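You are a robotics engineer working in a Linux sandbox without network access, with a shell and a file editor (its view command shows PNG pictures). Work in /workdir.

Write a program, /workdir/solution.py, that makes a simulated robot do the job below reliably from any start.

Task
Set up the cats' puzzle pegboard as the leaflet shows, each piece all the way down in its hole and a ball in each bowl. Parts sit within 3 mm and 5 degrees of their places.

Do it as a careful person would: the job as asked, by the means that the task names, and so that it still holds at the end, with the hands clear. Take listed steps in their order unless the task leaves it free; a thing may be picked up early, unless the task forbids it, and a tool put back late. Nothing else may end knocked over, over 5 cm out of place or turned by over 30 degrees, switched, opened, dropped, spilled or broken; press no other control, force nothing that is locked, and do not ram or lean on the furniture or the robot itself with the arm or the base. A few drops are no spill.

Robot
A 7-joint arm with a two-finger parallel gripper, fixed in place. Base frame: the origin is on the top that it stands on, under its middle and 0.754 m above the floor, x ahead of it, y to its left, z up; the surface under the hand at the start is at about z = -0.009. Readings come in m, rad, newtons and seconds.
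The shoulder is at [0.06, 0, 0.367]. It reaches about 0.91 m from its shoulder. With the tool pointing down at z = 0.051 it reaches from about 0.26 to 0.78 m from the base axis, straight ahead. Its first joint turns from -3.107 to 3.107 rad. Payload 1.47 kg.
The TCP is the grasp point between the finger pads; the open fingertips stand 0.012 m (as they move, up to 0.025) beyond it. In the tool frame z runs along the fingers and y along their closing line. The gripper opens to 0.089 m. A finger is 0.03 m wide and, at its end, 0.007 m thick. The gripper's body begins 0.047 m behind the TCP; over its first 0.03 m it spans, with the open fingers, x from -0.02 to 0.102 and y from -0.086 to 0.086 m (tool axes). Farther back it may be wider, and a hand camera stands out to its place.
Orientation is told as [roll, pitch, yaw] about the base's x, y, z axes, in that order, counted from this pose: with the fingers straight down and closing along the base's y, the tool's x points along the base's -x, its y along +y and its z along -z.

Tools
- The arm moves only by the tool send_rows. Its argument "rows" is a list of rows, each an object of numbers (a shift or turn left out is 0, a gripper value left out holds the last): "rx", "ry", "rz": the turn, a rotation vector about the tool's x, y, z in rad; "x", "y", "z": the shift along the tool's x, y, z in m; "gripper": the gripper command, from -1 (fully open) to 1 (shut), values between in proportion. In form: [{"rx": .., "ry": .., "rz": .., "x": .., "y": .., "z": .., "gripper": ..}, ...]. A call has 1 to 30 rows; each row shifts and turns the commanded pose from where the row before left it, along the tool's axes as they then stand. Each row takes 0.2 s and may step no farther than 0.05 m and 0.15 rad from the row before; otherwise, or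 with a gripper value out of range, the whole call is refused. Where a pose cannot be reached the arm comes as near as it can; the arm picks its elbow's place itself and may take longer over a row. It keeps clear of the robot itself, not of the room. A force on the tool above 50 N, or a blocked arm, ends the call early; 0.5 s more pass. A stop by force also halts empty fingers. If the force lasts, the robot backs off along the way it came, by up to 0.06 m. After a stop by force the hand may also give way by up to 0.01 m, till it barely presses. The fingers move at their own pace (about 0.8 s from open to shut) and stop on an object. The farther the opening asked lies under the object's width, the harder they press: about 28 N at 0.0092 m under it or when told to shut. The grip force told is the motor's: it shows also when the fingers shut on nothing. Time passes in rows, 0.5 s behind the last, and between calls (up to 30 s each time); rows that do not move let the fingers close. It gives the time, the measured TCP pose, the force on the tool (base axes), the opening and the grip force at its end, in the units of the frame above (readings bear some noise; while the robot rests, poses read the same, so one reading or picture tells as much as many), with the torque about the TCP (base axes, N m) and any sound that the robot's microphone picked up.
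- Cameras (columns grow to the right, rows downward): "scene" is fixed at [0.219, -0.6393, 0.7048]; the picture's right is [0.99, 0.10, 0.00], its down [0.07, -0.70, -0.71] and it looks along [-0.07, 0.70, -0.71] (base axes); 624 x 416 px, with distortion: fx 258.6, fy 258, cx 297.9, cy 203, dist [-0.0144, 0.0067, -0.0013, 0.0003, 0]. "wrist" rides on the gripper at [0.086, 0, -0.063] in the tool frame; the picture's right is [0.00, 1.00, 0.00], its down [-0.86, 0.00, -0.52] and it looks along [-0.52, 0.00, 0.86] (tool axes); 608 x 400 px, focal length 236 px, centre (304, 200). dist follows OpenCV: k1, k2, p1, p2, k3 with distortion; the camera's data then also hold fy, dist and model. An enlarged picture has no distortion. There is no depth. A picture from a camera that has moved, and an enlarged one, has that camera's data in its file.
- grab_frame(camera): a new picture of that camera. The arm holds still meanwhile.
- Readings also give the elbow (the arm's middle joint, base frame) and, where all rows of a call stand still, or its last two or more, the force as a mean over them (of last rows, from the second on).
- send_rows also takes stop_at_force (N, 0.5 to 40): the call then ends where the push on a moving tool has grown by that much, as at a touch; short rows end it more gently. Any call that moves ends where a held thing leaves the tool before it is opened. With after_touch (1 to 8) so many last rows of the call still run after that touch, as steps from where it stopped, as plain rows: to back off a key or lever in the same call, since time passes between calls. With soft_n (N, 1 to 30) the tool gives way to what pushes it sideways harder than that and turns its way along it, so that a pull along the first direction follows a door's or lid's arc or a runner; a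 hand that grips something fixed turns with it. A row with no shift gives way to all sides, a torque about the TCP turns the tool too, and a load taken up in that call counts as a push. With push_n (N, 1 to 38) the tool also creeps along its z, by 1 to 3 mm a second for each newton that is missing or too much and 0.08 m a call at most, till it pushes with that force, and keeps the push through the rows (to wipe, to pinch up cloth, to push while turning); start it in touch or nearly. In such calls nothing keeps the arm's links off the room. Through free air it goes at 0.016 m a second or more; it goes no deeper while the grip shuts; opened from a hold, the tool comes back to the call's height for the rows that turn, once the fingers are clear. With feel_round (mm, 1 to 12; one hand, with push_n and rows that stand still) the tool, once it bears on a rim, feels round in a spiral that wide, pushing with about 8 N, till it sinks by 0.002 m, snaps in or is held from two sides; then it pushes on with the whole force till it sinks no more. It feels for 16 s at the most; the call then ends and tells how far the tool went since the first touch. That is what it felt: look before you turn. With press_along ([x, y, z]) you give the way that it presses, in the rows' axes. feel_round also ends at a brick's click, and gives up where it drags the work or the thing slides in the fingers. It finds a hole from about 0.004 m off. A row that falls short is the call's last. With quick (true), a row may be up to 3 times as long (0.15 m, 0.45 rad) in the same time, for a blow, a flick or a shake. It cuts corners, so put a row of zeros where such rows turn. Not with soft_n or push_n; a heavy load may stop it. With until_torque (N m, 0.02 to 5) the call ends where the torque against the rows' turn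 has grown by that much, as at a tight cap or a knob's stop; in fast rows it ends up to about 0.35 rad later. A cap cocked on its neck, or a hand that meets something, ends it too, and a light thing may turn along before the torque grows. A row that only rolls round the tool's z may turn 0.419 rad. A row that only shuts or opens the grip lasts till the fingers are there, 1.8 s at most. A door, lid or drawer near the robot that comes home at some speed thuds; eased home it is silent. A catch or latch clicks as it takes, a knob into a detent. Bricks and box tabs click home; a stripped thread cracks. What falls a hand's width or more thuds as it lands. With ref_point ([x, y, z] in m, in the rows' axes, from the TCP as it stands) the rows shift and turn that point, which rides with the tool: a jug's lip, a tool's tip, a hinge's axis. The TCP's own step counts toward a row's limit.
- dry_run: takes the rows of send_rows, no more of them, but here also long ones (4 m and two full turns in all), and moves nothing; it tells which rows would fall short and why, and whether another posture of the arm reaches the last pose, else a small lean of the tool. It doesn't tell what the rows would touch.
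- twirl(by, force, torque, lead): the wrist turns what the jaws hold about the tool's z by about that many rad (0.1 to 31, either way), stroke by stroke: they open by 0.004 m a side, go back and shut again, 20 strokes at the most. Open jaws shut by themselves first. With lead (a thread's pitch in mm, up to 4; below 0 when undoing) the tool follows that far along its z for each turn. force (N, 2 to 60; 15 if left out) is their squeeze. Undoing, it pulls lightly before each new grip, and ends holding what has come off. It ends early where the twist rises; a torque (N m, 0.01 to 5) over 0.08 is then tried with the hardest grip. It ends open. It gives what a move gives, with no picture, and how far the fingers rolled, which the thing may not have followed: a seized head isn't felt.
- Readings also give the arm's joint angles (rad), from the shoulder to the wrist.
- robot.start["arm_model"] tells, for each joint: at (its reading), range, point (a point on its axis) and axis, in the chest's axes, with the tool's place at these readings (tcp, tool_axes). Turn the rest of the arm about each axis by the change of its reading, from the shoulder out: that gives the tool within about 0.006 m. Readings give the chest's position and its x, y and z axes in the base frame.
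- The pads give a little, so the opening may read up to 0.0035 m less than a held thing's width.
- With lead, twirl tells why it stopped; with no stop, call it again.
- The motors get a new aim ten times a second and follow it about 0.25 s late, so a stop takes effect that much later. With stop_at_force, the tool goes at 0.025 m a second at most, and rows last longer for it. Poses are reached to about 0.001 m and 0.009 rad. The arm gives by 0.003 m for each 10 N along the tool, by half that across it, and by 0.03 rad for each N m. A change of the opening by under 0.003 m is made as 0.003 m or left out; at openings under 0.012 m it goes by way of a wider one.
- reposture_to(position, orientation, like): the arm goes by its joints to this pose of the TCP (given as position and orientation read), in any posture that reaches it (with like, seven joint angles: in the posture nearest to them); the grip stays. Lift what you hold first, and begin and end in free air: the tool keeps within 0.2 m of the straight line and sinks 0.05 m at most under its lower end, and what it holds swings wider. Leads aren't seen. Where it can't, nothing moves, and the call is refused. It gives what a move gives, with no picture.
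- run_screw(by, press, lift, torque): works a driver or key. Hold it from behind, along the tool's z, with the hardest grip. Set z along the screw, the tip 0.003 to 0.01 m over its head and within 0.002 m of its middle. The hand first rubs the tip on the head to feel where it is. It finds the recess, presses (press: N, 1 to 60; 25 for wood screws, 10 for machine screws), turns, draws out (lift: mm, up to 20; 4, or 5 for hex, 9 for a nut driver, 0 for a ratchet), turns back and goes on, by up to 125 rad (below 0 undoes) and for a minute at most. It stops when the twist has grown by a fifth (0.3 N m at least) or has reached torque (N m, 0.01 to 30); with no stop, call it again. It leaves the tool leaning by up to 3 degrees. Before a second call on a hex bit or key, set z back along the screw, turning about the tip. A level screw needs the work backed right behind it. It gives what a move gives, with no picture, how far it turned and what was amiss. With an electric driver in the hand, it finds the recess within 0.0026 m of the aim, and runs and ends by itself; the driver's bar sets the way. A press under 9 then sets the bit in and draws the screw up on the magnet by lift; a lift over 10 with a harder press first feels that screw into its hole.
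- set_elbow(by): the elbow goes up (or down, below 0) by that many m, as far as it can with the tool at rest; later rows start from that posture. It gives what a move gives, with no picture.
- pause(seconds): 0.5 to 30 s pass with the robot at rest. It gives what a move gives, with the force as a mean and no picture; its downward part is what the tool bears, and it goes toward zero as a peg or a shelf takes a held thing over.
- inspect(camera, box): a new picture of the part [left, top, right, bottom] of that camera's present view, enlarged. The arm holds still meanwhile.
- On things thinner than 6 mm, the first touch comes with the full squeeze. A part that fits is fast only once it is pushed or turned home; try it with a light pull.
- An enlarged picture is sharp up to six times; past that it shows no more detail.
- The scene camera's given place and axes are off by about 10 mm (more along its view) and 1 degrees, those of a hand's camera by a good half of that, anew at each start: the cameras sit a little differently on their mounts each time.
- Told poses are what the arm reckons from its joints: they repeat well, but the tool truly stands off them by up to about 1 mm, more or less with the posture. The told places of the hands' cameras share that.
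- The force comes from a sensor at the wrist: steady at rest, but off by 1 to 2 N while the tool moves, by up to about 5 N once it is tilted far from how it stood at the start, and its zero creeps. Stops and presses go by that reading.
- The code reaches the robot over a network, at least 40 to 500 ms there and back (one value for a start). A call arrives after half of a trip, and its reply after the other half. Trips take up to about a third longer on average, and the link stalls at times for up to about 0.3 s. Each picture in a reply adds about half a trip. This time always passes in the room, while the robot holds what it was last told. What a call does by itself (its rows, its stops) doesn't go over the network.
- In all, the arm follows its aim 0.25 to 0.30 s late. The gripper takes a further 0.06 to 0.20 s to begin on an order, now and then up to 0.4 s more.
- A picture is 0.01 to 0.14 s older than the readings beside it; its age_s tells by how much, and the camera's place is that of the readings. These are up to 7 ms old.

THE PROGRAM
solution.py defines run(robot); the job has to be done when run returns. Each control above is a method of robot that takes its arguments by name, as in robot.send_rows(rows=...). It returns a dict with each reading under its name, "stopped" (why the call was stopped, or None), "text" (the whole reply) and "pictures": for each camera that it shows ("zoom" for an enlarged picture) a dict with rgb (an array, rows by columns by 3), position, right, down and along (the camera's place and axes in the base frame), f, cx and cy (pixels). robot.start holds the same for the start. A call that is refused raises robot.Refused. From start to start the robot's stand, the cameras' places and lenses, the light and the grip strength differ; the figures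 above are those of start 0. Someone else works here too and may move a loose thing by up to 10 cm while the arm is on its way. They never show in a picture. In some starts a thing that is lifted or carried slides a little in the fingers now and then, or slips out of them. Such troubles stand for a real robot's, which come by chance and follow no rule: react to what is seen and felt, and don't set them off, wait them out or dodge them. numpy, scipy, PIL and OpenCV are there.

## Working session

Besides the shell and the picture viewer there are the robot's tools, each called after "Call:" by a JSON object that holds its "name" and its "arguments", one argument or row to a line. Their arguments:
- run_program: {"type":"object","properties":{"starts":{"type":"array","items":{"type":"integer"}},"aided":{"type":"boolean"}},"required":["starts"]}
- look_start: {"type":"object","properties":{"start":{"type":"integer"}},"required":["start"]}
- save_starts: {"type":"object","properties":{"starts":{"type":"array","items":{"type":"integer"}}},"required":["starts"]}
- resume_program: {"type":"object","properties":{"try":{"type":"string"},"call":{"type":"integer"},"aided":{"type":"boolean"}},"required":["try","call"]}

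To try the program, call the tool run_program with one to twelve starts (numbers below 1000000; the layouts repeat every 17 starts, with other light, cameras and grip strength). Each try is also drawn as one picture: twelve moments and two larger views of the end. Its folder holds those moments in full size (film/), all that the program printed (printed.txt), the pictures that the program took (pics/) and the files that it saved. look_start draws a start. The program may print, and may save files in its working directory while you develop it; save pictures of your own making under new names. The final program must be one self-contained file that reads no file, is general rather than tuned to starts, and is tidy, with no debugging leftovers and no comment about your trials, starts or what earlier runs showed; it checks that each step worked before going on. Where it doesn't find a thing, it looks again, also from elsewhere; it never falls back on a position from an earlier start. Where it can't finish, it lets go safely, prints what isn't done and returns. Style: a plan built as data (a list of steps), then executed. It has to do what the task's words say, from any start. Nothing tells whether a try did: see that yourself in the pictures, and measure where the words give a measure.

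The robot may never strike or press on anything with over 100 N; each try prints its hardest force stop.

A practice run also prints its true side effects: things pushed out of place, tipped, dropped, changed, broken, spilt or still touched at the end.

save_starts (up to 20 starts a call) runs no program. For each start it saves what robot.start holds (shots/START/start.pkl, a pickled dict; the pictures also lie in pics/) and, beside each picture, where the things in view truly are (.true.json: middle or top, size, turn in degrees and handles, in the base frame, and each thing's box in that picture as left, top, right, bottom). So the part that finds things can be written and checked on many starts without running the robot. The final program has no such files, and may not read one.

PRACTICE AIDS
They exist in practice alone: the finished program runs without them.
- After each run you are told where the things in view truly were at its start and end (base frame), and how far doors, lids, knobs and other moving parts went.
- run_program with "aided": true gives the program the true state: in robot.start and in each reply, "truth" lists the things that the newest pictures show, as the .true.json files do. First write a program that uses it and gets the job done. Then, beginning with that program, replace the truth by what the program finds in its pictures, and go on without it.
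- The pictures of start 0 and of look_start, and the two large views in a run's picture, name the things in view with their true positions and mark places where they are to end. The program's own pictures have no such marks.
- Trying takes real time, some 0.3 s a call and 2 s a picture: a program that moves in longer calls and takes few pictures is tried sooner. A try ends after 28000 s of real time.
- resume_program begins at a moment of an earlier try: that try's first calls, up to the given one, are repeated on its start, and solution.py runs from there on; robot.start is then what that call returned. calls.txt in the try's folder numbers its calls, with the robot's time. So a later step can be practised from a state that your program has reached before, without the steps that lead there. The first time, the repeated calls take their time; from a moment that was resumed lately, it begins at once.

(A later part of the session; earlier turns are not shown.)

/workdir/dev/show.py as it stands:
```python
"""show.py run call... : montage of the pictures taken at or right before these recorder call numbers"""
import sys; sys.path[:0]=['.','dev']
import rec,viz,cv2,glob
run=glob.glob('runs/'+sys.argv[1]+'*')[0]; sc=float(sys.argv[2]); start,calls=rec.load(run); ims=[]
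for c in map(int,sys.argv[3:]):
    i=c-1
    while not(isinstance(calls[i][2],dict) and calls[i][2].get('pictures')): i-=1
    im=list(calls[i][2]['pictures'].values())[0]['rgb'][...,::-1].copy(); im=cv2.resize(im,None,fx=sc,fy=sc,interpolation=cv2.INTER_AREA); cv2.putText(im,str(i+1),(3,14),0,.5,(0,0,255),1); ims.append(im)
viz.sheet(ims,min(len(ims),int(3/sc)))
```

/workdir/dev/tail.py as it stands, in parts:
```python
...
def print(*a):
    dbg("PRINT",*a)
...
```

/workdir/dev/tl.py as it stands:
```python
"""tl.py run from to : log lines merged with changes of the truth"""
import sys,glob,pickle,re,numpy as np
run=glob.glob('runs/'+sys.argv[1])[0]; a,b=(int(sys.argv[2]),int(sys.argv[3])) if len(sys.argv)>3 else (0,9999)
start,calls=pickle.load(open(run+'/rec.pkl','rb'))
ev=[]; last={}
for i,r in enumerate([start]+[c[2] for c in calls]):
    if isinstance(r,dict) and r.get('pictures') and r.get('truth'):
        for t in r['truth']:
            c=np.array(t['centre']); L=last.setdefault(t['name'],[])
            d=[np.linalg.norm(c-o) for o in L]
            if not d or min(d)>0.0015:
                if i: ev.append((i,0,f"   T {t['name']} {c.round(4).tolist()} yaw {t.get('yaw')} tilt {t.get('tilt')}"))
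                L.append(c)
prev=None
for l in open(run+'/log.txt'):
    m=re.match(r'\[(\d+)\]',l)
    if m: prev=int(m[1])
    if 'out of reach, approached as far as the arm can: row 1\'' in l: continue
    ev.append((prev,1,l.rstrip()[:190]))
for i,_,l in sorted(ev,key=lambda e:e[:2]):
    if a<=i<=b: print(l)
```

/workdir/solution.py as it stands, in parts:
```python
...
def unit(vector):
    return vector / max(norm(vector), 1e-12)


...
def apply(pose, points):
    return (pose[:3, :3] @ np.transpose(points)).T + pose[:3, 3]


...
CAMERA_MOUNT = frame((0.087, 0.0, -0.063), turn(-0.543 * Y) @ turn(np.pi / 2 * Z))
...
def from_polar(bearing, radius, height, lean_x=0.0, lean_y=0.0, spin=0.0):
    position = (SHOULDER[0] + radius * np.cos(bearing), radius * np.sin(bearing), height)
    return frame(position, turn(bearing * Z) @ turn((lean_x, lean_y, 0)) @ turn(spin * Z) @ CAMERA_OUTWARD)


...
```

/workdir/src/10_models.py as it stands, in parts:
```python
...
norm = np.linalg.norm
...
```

View /workdir/tmp/m.png

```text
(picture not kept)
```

```bash
cd /workdir && cat src/40_pieces.py
```

```text
# ---------------------------------------------------------------- seeing the pieces

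def behind(eye, points, solids):
    """Which points are hidden from the eye by these solids, each a pose and the faces of its convex parts."""
    nearer = points + 0.0015 * (eye - points) / norm(eye - points, axis=1, keepdims=True)
    covered = np.zeros(len(points), bool)
    for pose, parts in solids:
        start, ends = apply(inverse(pose), eye), apply(inverse(pose), nearer)
        for planes in parts:
            covered |= pierced(planes, start, ends)
    return covered


def hidden(view, points, others):
    """Which points lie behind the fingers, the robot's stand or other pieces."""
    eye, middle = view.pose[:3, 3], points.mean(axis=0)
    spread = norm(points - middle, axis=1).max()
    solids = [(other.pose, other.kind.planes) for other in others
              if norm(np.cross(other.middle - eye, unit(middle - eye))) < other.kind.size + spread and not other.holds(middle)]
    robot = [(np.eye(4), [faces(box(*zip(PLATE_LOW, PLATE_HIGH)))]), (view.tool, finger_faces(round(view.gap / MM)))]
    return behind(eye, points, solids + robot)


def marks_along(view, line, pose, spacing):
    """Points of a line (in the piece's frame) evenly spaced in the picture, each with its normal there."""
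    sides = np.diff(view.project(apply(pose, line)), axis=0)
    along = np.r_[0, np.cumsum(norm(sides, axis=1))]
    marks = np.arange(spacing / 2, min(along[-1], 3000), spacing)
    sides = sides[np.searchsorted(along, marks) - 1]
    return np.c_[np.transpose([np.interp(marks, along, axis) for axis in line.T]),
                 sides[:, ::-1] * (1, -1) / norm(sides, axis=1, keepdims=True)]


def model_edges(view, kind, pose):
    """Points on a piece's outline and creases, their normals in the picture, and which of them end its colour."""
    spacing = max(1.5, 0.0012 * view.scale_at(apply(pose, kind.middle)))

    def inside(marks, parts, aside):
        pixels = view.project(apply(pose, marks[:, :3])) + np.multiply.outer(aside, marks[:, 3:])
        return sample(view.mask(parts, pose).astype(np.float32), pixels).min(axis=0) > 0.3

    def outline(parts, whole):
        rings = [part[cv2.convexHull(np.float32(view.project(apply(pose, part))), returnPoints=False).ravel()] for part in parts]
        marks = np.vstack([np.zeros((0, 5))] + [marks_along(view, np.r_[line, line[:1]], pose, spacing) for line in rings])
        return marks[~inside(marks, whole, [2])]

    painted, unpainted = outline(kind.painted, kind.painted), outline(kind.parts[len(kind.painted):], kind.parts)
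    creases = np.vstack([np.zeros((0, 5))] + [marks_along(view, line, pose, spacing) for line in kind.creases])
    creases = creases[inside(creases, kind.parts, [-3, 3])]
    creases = creases[~behind(view.pose[:3, 3], apply(pose, creases[:, :3]), [(pose, kind.planes)])]
    marks = np.vstack([painted, unpainted, creases])
    return marks[:, :3], marks[:, 3:], np.arange(len(marks)) < len(painted)


class Edges:
    """The visible edge points of a piece at a pose, each with the edges that the picture shows within reach of it."""

    def __init__(self, view, kind, pose, others, reach):
        self.view, self.scale = view, view.scale_at(apply(pose, kind.middle))
        points, normals, ends_colour = model_edges(view, kind, pose)
        pixels = view.project(apply(pose, points))
        shown = view.contains(pixels, 4)
        if shown.any():
            shown &= ~hidden(view, apply(pose, points), others)
        self.shown = shown.sum() / max(len(shown), 1)
        self.points, self.normals, self.pixels = points[shown], normals[shown], pixels[shown]
        self.offsets, self.clearness = self.search(kind.colour, ends_colour[shown], max(6, round(reach * self.scale)))

    def search(self, colour, ends_colour, reach):
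        """The clearest edges that cross each normal squarely: how far off they lie, and how clear they are."""
        steps = np.arange(-reach - 3, reach + 4)
        lines = self.pixels[:, None] + steps[:, None] * self.normals[:, None]
        xx, xy, yy = sample(self.view.slopes, lines).reshape(-1, len(steps), 2, 3).transpose(3, 2, 0, 1)
        nx, ny = self.normals.T[..., None]
        across = np.maximum(xx * nx ** 2 + 2 * xy * nx * ny + yy * ny ** 2, 1e-6)
        square = np.maximum(across - 3 * (xx + yy - across), 0)[..., 3:-3]
        before, here, after = np.log([across[..., 2:-4], across[..., 3:-3], across[..., 4:-2]])
        offsets = np.hstack(steps[3:-3] + np.clip((after - before) / np.maximum(4 * here - 2 * (before + after), 1e-6), -1, 1))
        tint = sample(self.view.tint(colour), lines)
        suits = np.where(ends_colour[:, None], 0.6 + 0.4 * (tint[:, :-6] - tint[:, 6:]), 0.6)
        clearness = np.hstack((here > before) * (here >= after) * square / (square + 15) * suits * [[[1.0]], [[0.5]]])
        best = np.argsort(-clearness * (1 - 0.3 * abs(offsets) / reach), axis=1)[:, :8]
        return np.take_along_axis(offsets, best, axis=1) / self.scale, np.take_along_axis(clearness, best, axis=1)

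    def travel(self, pose):
        """How far each point goes along its normal when the piece takes this pose."""
        return np.sum((self.view.project(apply(pose, self.points)) - self.pixels) * self.normals, axis=1) / self.scale


def fit_outline(views, kind, pose, slack, others=(), about=None, reach=0.008):
    """Moves a piece onto its edges in the views. Slack is its play along and round the axes of `about`.

    Many guesses are drawn to the edges side by side, under a blur that shrinks; the best one is kept.
    """
    about = frame(apply(pose, kind.middle)) if about is None else about
    slack = np.array(slack, float)

    def moved(x):
        return nudged(about, x * slack) @ inverse(about) @ pose

    x = np.zeros(6)
    for search, scatter in ((reach, 0.8), (reach / 2, 0.3), (0.0015, 0.05)):
        edges = [Edges(view, kind, moved(x), others, search) for view in views]
        offsets, clearness = np.vstack([each.offsets for each in edges]), np.vstack([each.clearness for each in edges])
        slope = np.vstack([np.transpose([each.travel(moved(x + 1e-3 * step)) / 1e-3 for step in np.eye(6)]) for each in edges])
        finest = max(0.00025, 0.6 / max(each.scale for each in edges))
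        guesses = scatter * np.random.default_rng(0).normal(size=(24, 6)) * np.linspace(0, 1.5, 24)[:, None]
        for blur in np.geomspace(max(search / 5, finest), finest, 16):
            votes = clearness * np.exp(-0.5 * ((offsets - (guesses @ slope.T)[..., None]) / blur) ** 2)
            support = votes.sum(axis=2)
            scores = np.log1p(support / 0.15).sum(axis=1) - 2 * np.sum((x + guesses) ** 2, axis=1)
            weights = support / (support + 0.15) / (2 * blur) ** 2
            aims = np.sum(votes * offsets, axis=2) / (support + 1e-12)
            stiffness = slope.T * weights[:, None] @ slope + np.eye(6)
            guesses = np.linalg.solve(stiffness, (weights * aims @ slope - x)[..., None])[..., 0]
        x = x + guesses[np.argmax(scores)]
    return moved(x)


def agreement(view, kind, pose, others=()):
    """The share of a piece's visible edges that the picture confirms, and the share that is visible."""
    edges = Edges(view, kind, pose, others, 0.001)
    confirmed = (edges.clearness > 0.15) & (abs(edges.offsets) < max(0.0005, 1.0 / edges.scale))
    return confirmed.any(axis=1).sum() / max(len(confirmed), 8), edges.shown


def cover(view, kind, pose, others=()):
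    """The share of a piece's visible body that has its colour, and the share that is visible."""
    points = apply(pose, kind.core)
    pixels = view.project(points)
    shown = view.contains(pixels) & ~hidden(view, points, others)
    return sample(view.filled(kind.colour), pixels[shown]).sum() / max(shown.sum(), 1), shown.mean()


def best_overlap(view, kind, evidence, pixel, poses):
    """Slides a piece, lying in each of these poses, over the evidence near a pixel; gives the best poses first."""
    found = []
    for pose in poses:
        middle = apply(pose, kind.middle)
        aim = view.on_level(pixel, middle[2])[0]
        mask = view.mask(kind.painted, shifted(pose, aim - middle))
        x, y, width, height = cv2.boundingRect(mask.astype(np.uint8))
        if width * height > 12:
            rim = int(kind.size * view.scale_at(aim)) + 2
            around = np.pad(evidence, rim)[y:y + height + 2 * rim, x:x + width + 2 * rim]
            scores = cv2.matchTemplate(around, np.float32(mask[y:y + height, x:x + width]), cv2.TM_CCORR)
            _, score, _, corner = cv2.minMaxLoc(scores)
            found.append((score, shifted(pose, view.on_level(pixel + corner - rim, middle[2])[0] - middle)))
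    return [pose for _, pose in sorted(found, key=lambda each: -each[0])]


def quality(view, kind, pose, others):
    """How sure it is that such a piece lies there, from 0 to 1."""
    match, shown = agreement(view, kind, pose, others)
    return match * min(1, cover(view, kind, pose, others)[0] / 0.7) * min(1, shown / 0.6)


def refit(view, kind, pose, world):
    """Fits a resting piece in a close view, from a rough pose; gives the quality and the pose."""
    others = world.solids()
    slack = [0.006] * 3 + [0.15 * bool(kind.pegs)] * 2 + [0.15 * kind.is_long]
    pose = fit_outline([view], kind, pose, slack, others, about=pose @ frame(kind.middle))
    return quality(view, kind, pose, others), world.at_rest(kind, pose, view.pose[:3, 3])


def unexplained(view, kind, world):
    """A map of a kind's colour where no known piece accounts for it, and the pixels amid its patches."""
    evidence = 2 * view.filled(kind.colour) - 1
    for other in world.pieces:
        covered = view.mask(other.kind.painted, other.pose, grow=0.002 * view.scale_at(other.middle) * (other.kind is kind))
        evidence[covered] = 0 if other.kind is kind else np.maximum(evidence[covered], -0.3)
    evidence[view.mask(finger_parts(view.gap), view.tool, grow=2)] = 0
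    _, _, stats, middles = cv2.connectedComponentsWithStats(np.uint8(evidence > 0))
    patches = []
    for area, pixel in zip(stats[1:, 4], middles[1:]):
        spot = view.on_level(pixel, world.mat + 0.02)[0]
        if 0.15 < area / (kind.size * view.scale_at(spot)) ** 2 < 12 and world.is_open_table(spot, view.pose[:3, 3]):
            patches.append(pixel)
    return evidence, sorted(patches, key=lambda pixel: norm(pixel - np.array(view.shape[::-1]) / 2))


def spun(pose, ground, count):
    return [frame(ground * Z, turn(2 * np.pi * k / count * Z)) @ pose for k in range(count)]


def standing_piece(view, kind, world, evidence, pixel):
    """The pose of a piece that stands in its holder on the mat and explains a patch, or None."""
    standing = frame((BALL_RADIUS + MM) * Z * (kind is BALL))
    for pose in best_overlap(view, kind, evidence, pixel, spun(standing, world.mat, 36 if kind.is_long else 1))[:3]:
        pose = fit_outline([view], kind, pose, (0.005, 0.005, 0, 0, 0, 0.15 * kind.is_long), world.solids())
        if quality(view, kind, pose, world.solids()) > 0.8 and world.ground_under(pose[:3, 3]) == world.mat:
            return pose
    return None


def any_piece(close, kind, world):
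    """The pose of the piece amid a close view, however it lies, or None."""
    evidence, patches = unexplained(close, kind, world)
    fits = [(0.72, None)]
    for pixel, rest in itertools.product(patches[:1], [frame(-PEG_LENGTH / 2 * Z)] + kind.rests if kind.pegs else
                                         [frame(BALL_RADIUS * Z), frame(BALL_IN_BOWL * Z)]):
        ground = world.ground_under(close.on_level(pixel, world.mat + 0.03)[0])
        count = 24 if kind.is_long or abs(rest[2, 2]) < 0.99 else 1
        fits += [refit(close, kind, pose, world) for pose in best_overlap(close, kind, evidence, pixel, spun(rest, ground, count))[:4]]
    dbg("any", kind.name, sorted([(round(float(q), 2), round(float(p[2, 2]), 2)) for q, p in fits[1:]])[::-1][:5])  #DBG
    return max(fits, key=lambda fit: fit[0])[1]
```

```bash
cd /workdir && F='    at|>>|gripped|rests|refused|holes'; python dev/tl.py 021_start6 59 133 | grep -vE "$F" | cut -c1-160 | head -30; python dev/tl.py 021_start6 188 252 | grep -vE "$F"| cut -c1-160 | head -14; echo; python dev/tl.py 021_start9 48 111 | grep -vE "$F" | cut -c1-160 | head -34; python dev/tl.py 021_start9 250 345 | grep -vE "$F|sight" | cut -c1-160 | head -30
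```

```text
[59] DROPPED arched tunnel 16 20
[59] setback it is not in the fingers
[59] forget arched tunnel [ 0.121 -0.181  0.075]
[61] PRINT The arched tunnel: it is not in the fingers.
   T arched tunnel [0.028, -0.134, 0.021] yaw 168.0 tilt 165
[68] dry 10 would fall short: row 9 (row 9: the arm would meet the robot's body; short by 0.01 m and 0.035 rad; another posture of the arm reaches the last pose
[69] dry 10 would fall short: row 9 (row 9: the arm would meet the robot's body; short by 0.012 m and 0.035 rad; another posture of the arm reaches the last pos
[70] dry 10 would fall short: row 10 (row 10: the arm would meet the robot's body; short by 0.029 m and 0.0 rad; another posture of the arm reaches the last pos
[71] dry 10 would fall short: row 10 (row 10: the arm would meet the robot's body; short by 0.029 m and 0.0 rad; another posture of the arm reaches the last pos
[75] any arched tunnel [(0.86, -0.97), (0.44, -1.0), (0.41, 0.72), (0.41, -1.0), (0.37, 0.95)]
[75] found arched tunnel True | err [ 0.1  0.2 -0.5] tilt 165/165
[133] PRINT FAILED arched tunnel at column 7, row 1
[188] DROPPED tall cone 15 18
[188] setback it is not in the fingers
[188] forget tall cone [ 0.274 -0.23   0.063]
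[190] PRINT The tall cone: it is not in the fingers.
   T tall cone [0.378, -0.318, 0.007] yaw 86.0 tilt 97
[200] any tall cone [(0.98, -0.11), (0.96, -0.11), (0.64, -0.06), (0.58, -0.0), (0.23, 0.99)]
[200] found tall cone True | err [ 0.8 -0.2 -0.1] tilt 96/97
[205] transfer tall cone cost [0.35 0.07 0.  ] pick [-1.58  0.35  0.04  0.    0.    0.  ] drop [-0.82  0.31  0.05  0.    0.    0.  ]
[210] measure tall cone 1.0 [-0.4 -1.3 -0. ] 0.0 h -1.4 | err [-0.2 -0.2  0.8] tilt 0/0
   T tall cone [0.273, -0.23, 0.062] yaw -80.0 tilt 0
[217] sight [-1.4 -0.1 -0.9] [-0.4 -0.6  0. ] 0.99 | err [-0.3  0.6  0.5] tilt 1/0
   T tall cone [0.274, -0.23, 0.038] yaw -80.0 tilt 0
[222] sight [0.3 0.2 0.2] [-0.1 -0.5  0. ] 0.99 | err [-0.4  0.1  0.4] tilt 1/0
[226] measure tall cone 1.0 [ 0.  -0.1 -0. ] 0.0 h -1.0 | err [-0.  -0.4  0.8] tilt 0/0

[48] DROPPED arched tunnel 8 22
[48] setback it is not in the fingers
[48] forget arched tunnel [ 0.133 -0.29   0.116]
[50] PRINT The arched tunnel: it is not in the fingers.
   T arched tunnel [0.116, -0.341, 0.033] yaw -142.0 tilt 36
[58] any arched tunnel [(0.93, 0.81), (0.86, 0.8), (0.86, 0.79), (0.86, 0.79), (0.53, 0.94)]
[58] found arched tunnel True | err [ 0.1  0.2 -0.4] tilt 36/36
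[59] transfer arched tunnel cost [0.59 0.72 0.  ] pick [-1.35  0.32  0.05  0.26 -0.57  2.01] drop [-1.38  0.21  0.07  0.    0.   -0.78]
[65] measure arched tunnel 0.89 [0.7 0.4 2.6] 0.011 h -2.3 | err [0.8 0.8 2. ] tilt 36/36
[67] PRINT The arched tunnel: the fingers met something on their way to it.
   T arched tunnel [0.115, -0.342, 0.034] yaw -146.0 tilt 53
[74] transfer arched tunnel cost [0.59 0.66 0.03] pick [-1.35  0.32  0.06  0.26 -0.57 -1.14] drop [-1.38  0.21  0.07  0.    0.    2.36]
[79] measure arched tunnel 0.51 [-2.3 -0.6  9.1] 0.113 h 4.3 | err [-3.1  0.2  9.4] tilt 38/53
[79] PRINT The arched tunnel: it is not where it was seen.
[88] transfer tall cone cost [0.43 0.08 0.  ] pick [-1.61  0.36  0.05  0.    0.    1.84] drop [-0.97  0.33  0.05  0.    0.    0.  ]
[93] measure tall cone 1.0 [ 0.2 -0.2 -0. ] 0.0 h -0.6 | err [ 0.7 -0.2  0.1] tilt 0/0
   T tall cone [0.248, -0.275, 0.07] yaw 167.0 tilt 0
[100] sight [-0.8 -0.  -0.8] [ 0.2 -0.   0. ] 0.98 | err [-0.2  0.8 -0.2] tilt 1/0
   T tall cone [0.248, -0.275, 0.046] yaw 167.0 tilt 0
[107] measure tall cone 0.99 [ 0.4 -0.5  0. ] 0.0 h -0.9 | err [ 0.3 -0.3  0.1] tilt 0/0
[111] PRINT FAILED arched tunnel at column 7, row 1
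   T wavy rib [0.248, -0.131, 0.053] yaw -32.0 tilt 1
   T wavy rib [0.248, -0.132, 0.032] yaw -34.0 tilt 0
[266] measure wavy rib 0.97 [-1.1 -0.9  0. ] 0.005 h -0.7 | err [-0.8  0.5 -0.1] tilt 0/0
[271] transfer tall cone cost [0.35 0.   0.  ] pick [-0.97  0.33  0.05 -0.    0.   -0.  ] drop [-0.85  0.32  0.05  0.    0.    0.  ]
[276] measure tall cone 1.0 [-0.2 -1.3  0. ] 0.0 h -0.9 | err [-0.2  0.4  0.1] tilt 0/0
   T tall cone [0.271, -0.242, 0.069] yaw 173.0 tilt 0
   T tall cone [0.27, -0.243, 0.046] yaw 173.0 tilt 0
[294] measure tall cone 0.99 [-0.5 -1.   0. ] 0.0 h -0.8 | err [-0.3  0.4  0.1] tilt 0/0
[295] transfer tall cone cost [0.35 0.07 0.  ] pick [-1.67  0.41  0.05  0.    0.    0.26] drop [-1.02  0.3   0.05  0.    0.    0.26]
[300] measure tall cone 0.99 [-0.3 -0.5 -0. ] 0.0 h -1.1 | err [-0.1 -0.4  0.1] tilt 0/0
   T tall cone [0.215, -0.252, 0.069] yaw -87.0 tilt 0
   T tall cone [0.214, -0.254, 0.046] yaw -87.0 tilt 0
[316] measure tall cone 1.0 [-0.5 -1.7  0. ] 0.0 h -1.0 | err [ 0.1 -0.2  0.1] tilt 0/0
[321] transfer short cone cost [0.43 0.02 0.34] pick [-1.68  0.27  0.05  0.    0.    0.53] drop [-1.4   0.47  0.05  0.    0.    0.  ]
[326] measure short cone 0.98 [-0.1  0.4 -0. ] 0.0 h 1.0 | err [ 0.6 -0.1  0.1] tilt 0/0
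   T short cone [0.141, -0.468, 0.052] yaw -138.0 tilt 0
   T short cone [0.142, -0.469, 0.03] yaw -138.0 tilt 0
[341] measure short cone 0.99 [-0.1 -1.   0. ] 0.0 h 0.7 | err [-0.4 -0.4  0.1] tilt 0/0
[345] PRINT FAILED tall cone at column 8, row 5
```

```bash
cd /workdir && F='    at|>>|gripped|rests|refused|holes'; python dev/tl.py 021_start16 296 394 | grep -vE "$F|sight" | cut -c1-160 | head -34
```

```text
[299] transfer toadstool peg cost [0.   0.01 0.01] pick [-0.93  0.67  0.05  0.    0.   -0.26] drop [-1.13  0.54  0.06  0.    0.    0.52]
[304] measure toadstool peg 0.96 [-3.9  2.5  2.1] 0.0 h -3.5 | err [-0.8  0.7 -3.1] tilt 0/0
[304] PRINT The toadstool peg: it is not where it was seen.
[309] transfer toadstool peg cost [0.   0.01 0.01] pick [-0.94  0.66  0.05  0.    0.   -0.52] drop [-1.13  0.54  0.06  0.    0.    0.52]
[314] measure toadstool peg 0.86 [ 0.4 -1.9  3.5] 0.0 h -1.2 | err [-0.3 -1.2  0.4] tilt 0/0
[320] DROPPED toadstool peg 5 16
[320] setback it is not in the fingers
[320] forget toadstool peg [ 0.369 -0.515  0.068]
[322] PRINT The toadstool peg: it is not in the fingers.
   T toadstool peg [0.407, -0.522, 0.029] yaw -179.0 tilt 42
[330] any toadstool peg [(0.96, -0.7), (0.94, -0.71), (0.92, 0.58), (0.92, -0.72), (0.89, 1.0)]
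[330] found toadstool peg True | err [-9.8 10.4 13.3] tilt 134/42
[333] transfer toadstool peg cost [3.34 0.02 1.21] pick [-0.99  0.63  0.05  0.04  0.25 -0.15] drop [-2.06  0.42  0.04 -0.1   0.92 -2.73]
[338] measure toadstool peg 0.17 [-2.   3.7  3. ] 0.057 h -3.2 | err [-10.9  13.4  17.4] tilt 131/42
[338] forget toadstool peg [ 0.397 -0.512  0.042]
[338] PRINT The toadstool peg: it is not where it was seen.
[346] any toadstool peg [(0.92, 0.84), (0.85, 0.73), (0.83, 0.8), (0.82, -1.0), (0.8, 0.99)]
[346] found toadstool peg True | err [-13.2   7.5 -10.5] tilt 33/42
[349] transfer wavy rib cost [0.29 0.01 0.07] pick [-0.96  0.54  0.05  0.   -0.    0.49] drop [-1.83  0.42  0.05  0.    0.    1.36]
[354] measure wavy rib 0.89 [ 0.7 -0.3 -0.1] 0.001 h -0.9 | err [ 0.6 -0.8  0.2] tilt 0/0
   T wavy rib [-0.055, -0.399, 0.049] yaw 151.0 tilt 0
   T toadstool peg [0.408, -0.52, 0.029] yaw -175.0 tilt 43
[368] measure wavy rib 0.96 [ 0.6 -0.1 -0. ] 0.001 h -0.1 | err [ 0.2 -0.   0.2] tilt 0/0
[371] transfer paw bowl cost [0.   0.02 0.  ] pick [-1.03  0.7   0.05  0.    0.    0.  ] drop [-1.93  0.27  0.05  0.    0.   -0.  ]
[376] measure paw bowl 0.94 [ 0.6 -0.5  0. ] 0.0 h -0.2 | err [ 0.1 -0.8  0.4] tilt 0/0
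   T paw bowl [-0.035, -0.25, 0.051] yaw 97.0 tilt 0
   T paw bowl [-0.035, -0.252, 0.028] yaw 98.0 tilt 0
[391] measure paw bowl 0.94 [ 0.2 -0.6  0. ] 0.0 h -0.5 | err [-0.7 -0.5  0.4] tilt 0/0
[394] PRINT FAILED toadstool peg at column 3, row 3
```

```bash
cd /workdir && python dev/show.py 021_start6 0.75 74 75 199 200 && cp tmp/m.png tmp/a.png && python dev/show.py 021_start9 0.75 57 58 65 79 && cp tmp/m.png tmp/b.png && python dev/show.py 021_start16 0.75 304 330 338 346 && python -c "
import cv2,numpy as np
cv2.imwrite('tmp/m.png',np.vstack([cv2.imread(f'tmp/{n}.png') for n in 'abm']))"
```

```text
(no output)
```

View /workdir/tmp/m.png

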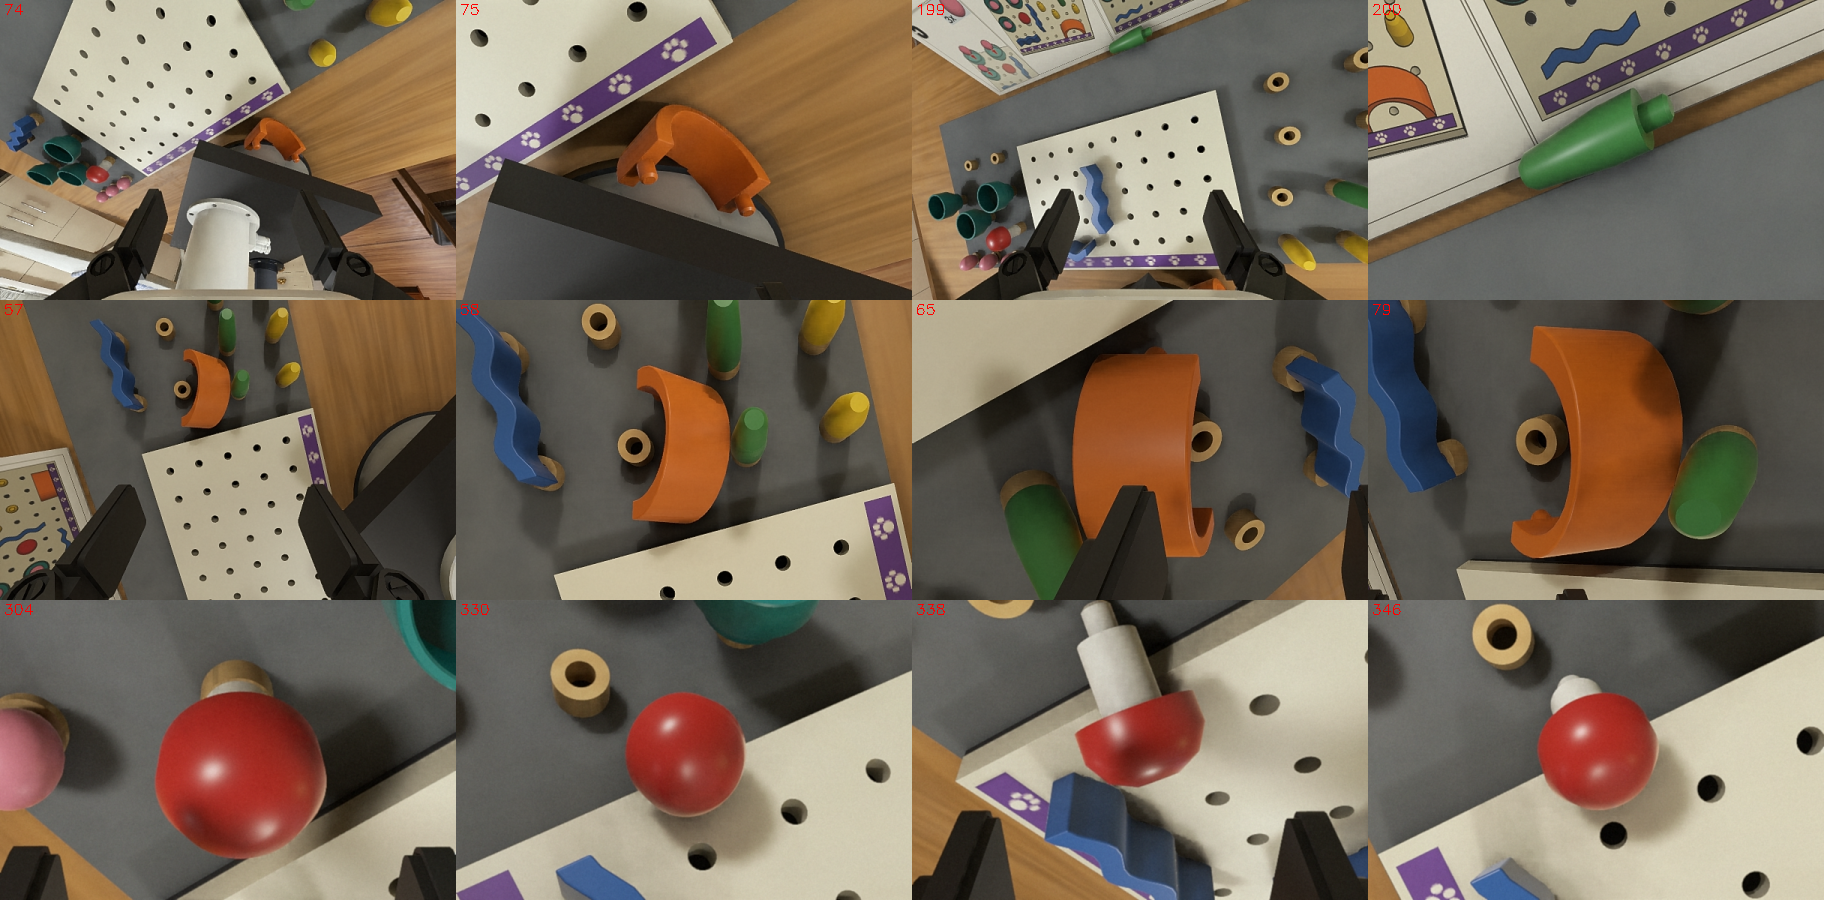

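```bash
cd /workdir && cat > /tmp/st.py <<'E'
import glob,re,numpy as np,pickle
rows=[]
for f in sorted(glob.glob('runs/01[5-9]*/log.txt')+glob.glob('runs/02*/log.txt')):
    for l in open(f):
        m=re.match(r'\[(\d+)\] measure (\w+ \w+) ([\d.]+) .*err \[(.*)\] tilt (\d+)/(\w+)',l)
        if m:
            e=np.array(m[4].split(),float); rows.append((float(m[3]),np.linalg.norm(e),m[2],int(m[5]),m[6],f[5:-8],m[1]))
print(len(rows))
for r in sorted(rows):
    if (r[0]<.8 or r[1]>4) and r[0]>.35: print(r[0],round(r[1],1),*r[2:])
print()
for f in sorted(glob.glob('runs/0[12]*/log.txt')):
    L=open(f).read().split('\n')
    for i,l in enumerate(L):
        if 'forget rattle' in l:
            print(f[5:-8],L[i-2][:60],'|',l,[x[:80] for x in L[i:i+25] if 'found rattle' in x][:1])
E
python /tmp/st.py; python dev/tl.py 021_start3 850 870 | grep " T ";python dev/tl.py 021_start16 495 520 | grep " T "; python dev/tl.py 021_start11 480 830 | grep " T rattle"
```

```text
668
0.51 9.9 arched tunnel 38 53 021_start9 79
0.6 4.7 arched tunnel 0 0 018_start85 352
0.88 4.5 wavy rib 90 90 021_start11 147

015_start10 [38] any tall cone [(1.0, 1.0), (1.0, 1.0), (0.63, -1.0), (0 | [41] forget rattle ball [0.153 0.176 0.017] []
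018_start34 [30] calibrate [-0.0026  0.0059 -0.013   0.0006  0.003   0.0 | [42] forget rattle ball [0.379 0.168 0.02 ] []
021_start11 [484] DROPPED rattle ball 0 13 | [484] forget rattle ball [ 0.681 -0.27   0.059] []
021_start16 [497] DROPPED rattle ball 10 13 | [497] forget rattle ball [ 0.358 -0.529  0.089] ['[507] found rattle ball True | err [-1.4 -0.   2.3] tilt 0/55']
021_start3 [852] DROPPED rattle ball 0 21 | [852] forget rattle ball [0.203 0.362 0.053] ['[861] found rattle ball False | err [-0.6 -1.3  2.3] tilt 0/94']
   T rattle ball [0.349, 0.355, 0.015] yaw 64.0 tilt 94
   T rattle ball [0.358, -0.529, 0.04] yaw 120.0 tilt 55
   T rattle ball [0.316, -0.598, 0.091] yaw 129.0 tilt 17
   T rattle ball [1.161, 0.381, -0.734] yaw 109.0 tilt 156
   T rattle ball [0.571, -0.337, 0.091] yaw 157.0 tilt 17
   T rattle ball [0.571, -0.337, 0.04] yaw 164.0 tilt 72
   T rattle ball [0.556, -0.415, 0.089] yaw 151.0 tilt 31
   T rattle ball [0.556, -0.415, 0.04] yaw -87.0 tilt 123
```

```bash
cd /workdir && cat > dev/insstat.py <<'E'
"""insstat.py globs : insertions with a leaning tool, by the camera's slant; and poor sights"""
import glob,re,sys,numpy as np
sys.path[:0]=['.']
import solution as S
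out=[];poor=[];n=0
for f in sorted(x for g in sys.argv[1:] for x in glob.glob(f'runs/{g}*/log.txt')):
    cur=None
    for l in open(f):
        m=re.match(r'\[(\d+)\] transfer (\w+ \w+) .*drop \[(.*)\]',l)
        if m:
            t=S.from_polar(*np.array(m[3].split(),float)); cam=S.unit(S.apply(t,(0,0,.025))-S.apply(t,S.CAMERA_MOUNT[:3,3]))
            cur=[round(float(np.degrees(np.arccos(-cam[2])))),round(float(np.degrees(np.arccos(-t[2,2])))),m[2],f[5:-8],m[1],[]]; out.append(cur)
        m=re.match(r'\[(\d+)\]    at \[(.*?)\]',l)
        if m and cur and (not cur[5] or cur[5][-1][0]!=m[1]): cur[5].append((m[1],*np.array(m[2].split(),float)[2:]))
        m=re.match(r'\[(\d+)\] sight .*\] ([\d.]+) \| err \[(.*)\] tilt (.*)',l)
        if m:
            n+=1; e=np.linalg.norm(np.array(m[3].split(),float))
            if float(m[2])<.8 or e>4: poor.append((float(m[2]),round(float(e),1),cur[2][:9],f[5:-8].replace('start',''),m[1]))
for o in sorted(out):
    if o[5] and (o[1]>22 or len(o[5])>3) and 'tunnel' not in o[2]: print(*o[:5],'short',o[5][0][2],[round(h) for _,h,_ in o[5]][:9])
print(n,len(poor),sorted(poor)[::-1][:45])
E
python dev/insstat.py 01[5-9] 02
```

```text
0 45 short cone 021_start6 294 short 7.4 [6]
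0 45 wavy rib 021_start11 150 short 0.0 [0]Traceback (most recent call last):
  File "/workdir/dev/insstat.py", line 20, in <module>
    if o[5] and (o[1]>22 or len(o[5])>3) and 'tunnel' not in o[2]: print(*o[:5],'short',o[5][0][2],[round(h) for _,h,_ in o[5]][:9])
                                                                                        ~~~~~~~^^^
IndexError: tuple index out of range
```

```bash
cd /workdir && sed -i "s/'short',o\[5\]\[0\]\[2\],\[round(h) for _,h,_ in o\[5\]\]/'short',o[5][0][-1],[round(h[1]) for h in o[5]]/" dev/insstat.py && python dev/insstat.py 01[5-9] 02
```

```text
0 45 short cone 021_start6 294 short 7.4 [6]
0 45 wavy rib 021_start11 150 short 0.0 [0]
5 40 paw bowl 015_start1 321 short 9.6 [10, 0]
5 40 paw bowl 015_start4 358 short 0.2 [0]
5 40 paw bowl 015_start8 337 short 9.0 [9, 0]
5 40 paw bowl 021_start11 444 short 0.0 [10, 0]
5 40 paw bowl 021_start16 462 short 0.0 [0]
14 30 paw bowl 015_start4 335 short 10.4 [10, 0]
15 30 paw bowl 015_start13 349 short 9.9 [10, -1]
15 30 paw bowl 015_start49 340 short -0.2 [0]
15 30 paw bowl 021_start16 439 short 0.0 [10, 0]
15 30 paw bowl 021_start5 1079 short 0.0 [10, -1]
15 30 toadstool peg 021_start3 651 short 0.0 [10, -2]
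15 30 toadstool peg 021_start6 360 short 0.0 [9, -2]
15 30 wavy rib 015_start7 71 short 0.4 [0]
45 0 short cone 015_start4 193 short 11.4 [11, 11, 10, 0]
74 30 paw bowl 021_start3 752 short 0.0 [11, 0]
84 40 short cone 021_start5 869 short 7.2 [12, 11, 12, 12, 12, 11, 11, 7]
85 40 tall cone 021_start3 433 short 1.4 [12, 12, 11, 11, 12, 12, 12, 12, 11]
85 40 wavy rib 015_start10 91 short 0.4 [0]
85 40 wavy rib 021_start5 100 short 0.0 [25, 25, 25, 25, 25, 25, 25, 25, 25]
85 40 wavy rib 021_start5 222 short 0.0 [11, 2]
89 45 wavy rib 021_start3 204 short 0.9 [10, 3]
89 45 wavy rib 021_start9 240 short 0.0 [12, 2]
90 45 tall cone 021_start3 258 short 5.7 [12, 12, 12, 12, 12, 12, 12, 12, 11]
90 45 tall cone 021_start3 361 short 5.4 [11, 12, 12, 12, 12, 11, 12, 12, 12]
90 45 tall cone 021_start5 298 short 6.1 [12, 12, 12, 12, 13, 12, 12, 12, 12]
90 45 tall cone 021_start5 405 short 8.3 [13, 12, 13, 12, 12, 12, 12, 13, 12]
90 45 tall cone 021_start5 612 short 6.9 [12, 12, 12, 12, 12, 12, 12, 12, 12]
95 50 tall cone 021_start5 563 short 6.4 [12, 12, 12, 12, 12, 13]
601 36 [(0.99, 4.1, 'tall cone', '021_5', '375'), (0.85, 4.2, 'arched tu', '017_68', '338'), (0.79, 0.8, 'paw bowl', '021_3', '764'), (0.76, 0.7, 'paw bowl', '021_3', '769'), (0.75, 4.8, 'arched tu', '017_68', '240'), (0.74, 3.6, 'arched tu', '018_85', '368'), (0.69, 9.3, 'arched tu', '017_68', '326'), (0.68, 2.7, 'arched tu', '021_3', '129'), (0.67, 13.0, 'wavy rib', '021_5', '207'), (0.65, 3.3, 'arched tu', '017_0', '98'), (0.64, 9.8, 'wavy rib', '021_5', '197'), (0.63, 21.9, 'tall cone', '015_10', '372'), (0.6, 4.1, 'wavy rib', '021_5', '123'), (0.57, 4.0, 'wavy rib', '021_5', '155'), (0.57, 3.3, 'wavy rib', '021_5', '141'), (0.5, 13.8, 'wavy rib', '021_5', '214'), (0.5, 13.8, 'wavy rib', '021_5', '197'), (0.5, 1.9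, 'wavy rib', '021_5', '188'), (0.5, 1.5, 'wavy rib', '021_5', '180'), (0.49, 19.3, 'wavy rib', '021_5', '164'), (0.49, 15.4, 'wavy rib', '021_5', '214'), (0.49, 13.9, 'wavy rib', '021_5', '141'), (0.48, 13.7, 'wavy rib', '021_5', '147'), (0.47, 14.8, 'wavy rib', '021_5', '173'), (0.47, 12.9, 'wavy rib', '021_5', '155'), (0.45, 13.7, 'wavy rib', '021_5', '132'), (0.43, 15.8, 'wavy rib', '021_5', '147'), (0.43, 9.3, 'wavy rib', '021_5', '123'), (0.42, 15.6, 'wavy rib', '021_5', '115'), (0.42, 11.4, 'arched tu', '015_10', '66'), (0.41, 19.8, 'wavy rib', '021_5', '132'), (0.39, 14.2, 'wavy rib', '021_5', '164'), (0.39, 10.1, 'wavy rib', '021_5', '173'), (0.39, 9.2, 'wavy rib', '021_5', '115'), (0.38, 9.3, 'wavy rib', '021_5', '188'), (0.36, 14.8, 'wavy rib', '021_5', '180')]
```

```bash
cd /workdir && python dev/tl.py 021_start3 258 300 | cut -c1-150; python dev/tl.py 021_start3 433 480 | cut -c1-150; sed -n 150,225p src/30_board.py
```

```text
[258] transfer tall cone cost [3.46 1.54 0.15] pick [-0.69  0.32  0.03 -0.91 -0.08 -1.48] drop [-0.23  0.32  0.05  0.37  0.69 -0.49]
[263] measure tall cone 0.96 [ 1.   0.8 -2.9] 0.055 h -0.1 | err [ 0.4 -0.   0.6] tilt 94/96
[267] gripped 0.0216 0.022 27.7 [-1.44 -2.15  1.97] [ 0.6 -0.3  0.2]
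   T tall cone [0.358, -0.059, 0.069] yaw -7.0 tilt 1
[272] sight [-2.5 -0.1 -0. ] [-0.1  1.7 -0. ] 0.98 | err [-1.1  1.   0.1] tilt 2/1
[274]    at [-0.1 -0.2 12.4  5.7] [-0.6  1.8 -0.1]
   T tall cone [0.359, -0.06, 0.051] yaw -6.0 tilt 3
[278] sight [-1.2  0.1  0.3] [-0.1  1.5  0. ] 0.94 | err [-1.7  1.9  0.6] tilt 2/3
[278] holes 4
[278]    at [-0.9  1.2 12.4  5.4] [-0.7  2.5  0.4]
[281]    at [ 0.1 -0.5 12.2  5.4] [-1.3  2.1  0.3]
[285] sight [ 0.1 -0.4 -0.1] [-0.1 -0.2 -0. ] 0.96 | err [-1.5  1.8  0.4] tilt 0/5
[285] holes 4
[285]    at [-0.3 -0.3 12.3  5.4] [-0.4  1.9  0.6]
[289]    at [ 0.4  0.2 12.1  5.4] [-0.8  1.7  0.5]
[293] sight [-0.3  0.3  0.1] [ 0.1  0.4 -0. ] 0.98 | err [-1.7  1.8  0.4] tilt 0/5
[293] holes 4
[293]    at [ 0.2  0.7 12.2  5.4] [-0.4  1.9  0.3]
[294] setback its peg did not find the hole
[295] other drop [ 0.359 -0.059  0.039] [-0.23  0.33  0.05  0.34  0.64 -0.48]
   T tall cone [0.361, -0.061, 0.069] yaw -7.0 tilt 5
[299] sight [ 1.3 -0.5 -0.2] [-0.1 -2.5 -0. ] 0.99 | err [-1.2  0.6 -0.2] tilt 2/5
[433] transfer tall cone cost [3.13 1.57 0.12] pick [-0.67  0.32  0.03 -0.94 -0.07 -1.49] drop [-0.23  0.32  0.05  0.33  0.62 -0.49]
[438] measure tall cone 0.92 [0.2 0.4 0.2] 0.008 h -0.4 | err [0.5 0.8 1.7] tilt 94/95
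[441] gripped 0.0216 0.022 27.8 [-1.01 -2.6   2.11] [0.3 0.7 0.5]
   T tall cone [0.358, -0.059, 0.064] yaw -6.0 tilt 1
[446] sight [-2.1 -0.5 -0.6] [ 0.1  0.9 -0. ] 0.96 | err [-0.2  0.9  0.2] tilt 1/1
[449]    at [ 0.8  0.2 12.   1.4] [-0.2  1.4 -0.1]
[453] sight [-0.   0.3 -0.3] [ 0.1 -1.   0. ] 0.97 | err [-0.8  0.4 -0.1] tilt 1/2
[453]    at [ 1.4 -0.2 12.   1.5] [-1.   1.7  0.3]
[457]    at [-0.2  0.3 10.8  1.5] [-0.4  1.8  0.2]
[461] sight [-0.6  0.2 -0.2] [-0.   0.9  0. ] 0.96 | err [-1.1  0.9 -0.4] tilt 1/1
[461]    at [-0.8  1.1 10.7  1. ] [-0.3  1.4  0.7]
[464]    at [ 0.6 -0.4 11.7  1. ] [-0.7  1.4  0.4]
[468] sight [ 0.3 -0.1  0.6] [-0.  -0.4  0. ] 0.97 | err [-1.2  0.6  0.3] tilt 1/2
[468]    at [ 0.7 -0.9 12.1  1.7] [-0.7  1.6  0.2]
[469] setback its peg did not find the hole
[470] other drop [ 0.359 -0.059  0.039] [-0.23  0.32  0.05  0.32  0.6  -0.49]
[474] sight [-0.2 -0.3 -0.4] [-0.2  0.6 -0. ] 0.96 | err [-0.9  0.2 -0.1] tilt 0/2
[476]    at [ 0.9 -0.2 11.7  1. ] [-0.6  1.4  0.1]
[480] sight [0.4 0.1 0.4] [ 0.  -1.1 -0. ] 0.99 | err [-0.8  0.9  0.1] tilt 1/2
[480]    at [ 1.2 -0.4 12.   1.7] [-0.5  1.8  0.1]

    return max((frame((middle.real, middle.imag, level), turn(a * Z)) for a in (yaw, yaw + np.pi)), key=purple), most


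def board_colour(view, board):
    points = apply(board, HOLES + (PITCH / 2, PITCH / 2, 0))
    return np.maximum(np.median(view.colours_at(points[view.contains(view.project(points))]), axis=0), 1)


def measure_holes(view, board, tolerance):
    """Finds the rims of open holes near where they should be; gives their numbers and middles in pixels."""
    light = cv2.GaussianBlur((view.rgb.astype(np.float32) / 255).mean(axis=2) ** 1.5, (0, 0), 0.6)
    radius = 2 + 0.008 * view.f / max(view.pose[2, 3] - board[2, 3], 0.035)
    spots = view.on_level(dark_spots(view.rgb, radius), board[2, 3])
    angles, radii = np.arange(32) * np.pi / 16, np.arange(0.0025, 0.008, 0.0001)
    spokes = np.c_[np.cos(angles), np.sin(angles), np.zeros(32)]
    numbers, pixels = [], []
    for number, hole in enumerate(apply(board, HOLES) if len(spots) else []):
        middle = spots[np.argmin(norm(spots - hole, axis=1))].copy()
        if norm(middle - hole) > tolerance:
            continue
        for _ in range(3):
            rays = view.project(middle + spokes[:, None] * radii[:, None])
            rise = np.maximum(np.diff(sample(light, rays), axis=1), 0)
            weight = np.maximum(rise - 0.5 * rise.max(axis=1, keepdims=True), 0) + 1e-9
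            rim = weight @ (radii[1:] + radii[:-1]) / 2 / weight.sum(axis=1)
            circle = np.linalg.lstsq(spokes + Z, rim, rcond=None)[0]
            middle[:2] += circle[:2]
        if view.contains(rays).all() and np.std((spokes + Z) @ circle - rim) < 0.0003 and 0.004 < circle[2] < 0.006:
            numbers.append(number)
            pixels.append(view.project(middle))
    return np.array(numbers, int), np.reshape(pixels, (-1, 2))


def calibrate(views, board, correction):
    """Fits the hand camera's place and the board's pose to the holes in several views."""
    def board_at(x):
        return frame(x[6:9], turn(x[9] * Z))

    def errors(x):
        misses = [view.project(apply(board_at(x), HOLES[numbers]), nudged(view.told, x)) - pixels
                  for view, (numbers, pixels) in zip(views, holes)]
        return np.r_[np.vstack(misses).ravel(), x[:3] / 0.01, x[3:6] / 0.02]

    x = np.r_[correction, board[:3, 3], np.arctan2(board[1, 0], board[0, 0])]
    for tolerance in (0.019, 0.004):
        for view in views:
            view.pose = nudged(view.told, x)
        holes = [measure_holes(view, board_at(x), tolerance) for view in views]
        x = least_squares(errors, x, x_scale=0.01, loss="soft_l1", f_scale=0.5).x
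    for view in views:
        view.pose = nudged(view.told, x)
    dbg("calibrate", x.round(4), [len(n) for n, _ in holes], np.std(errors(x)).round(3))  #DBG
    return board_at(x), x[:6]


def board_as_seen(view, board):
    """The board's pose as it appears from this posture, which takes out the arm's own small errors."""
    numbers, pixels = measure_holes(view, board, 0.012)

    def errors(x):
        misses = view.project(apply(nudged(board, x), HOLES[numbers])) - pixels
        return np.r_[misses.ravel() / 0.3, x / (0.001, 0.001, 0.0005, 0.002, 0.002, 0.004)]

    dbg("holes", len(numbers)) if len(numbers) < 5 else 0  #DBG
    return nudged(board, least_squares(errors, np.zeros(6), x_scale=0.001, loss="soft_l1").x) if len(numbers) > 2 else board


def board_anew(view, board):
    """The board's pose in a view of all of it: as it was, unless a shifted or a quite new one fits clearly more holes."""
    seen = board_as_seen(view, board)
    slid = frame((*seen[:2, 3], board[2, 3]), turn(np.arctan2(seen[1, 0], seen[0, 0]) * Z))
    poses = [pose for pose in (board, slid, find_board(view, board[2, 3])[0]) if pose is not None]
    return poses[np.argmax([len(measure_holes(view, pose, 0.0025)[0]) - 2.5 * doubt for doubt, pose in enumerate(poses)])]
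```

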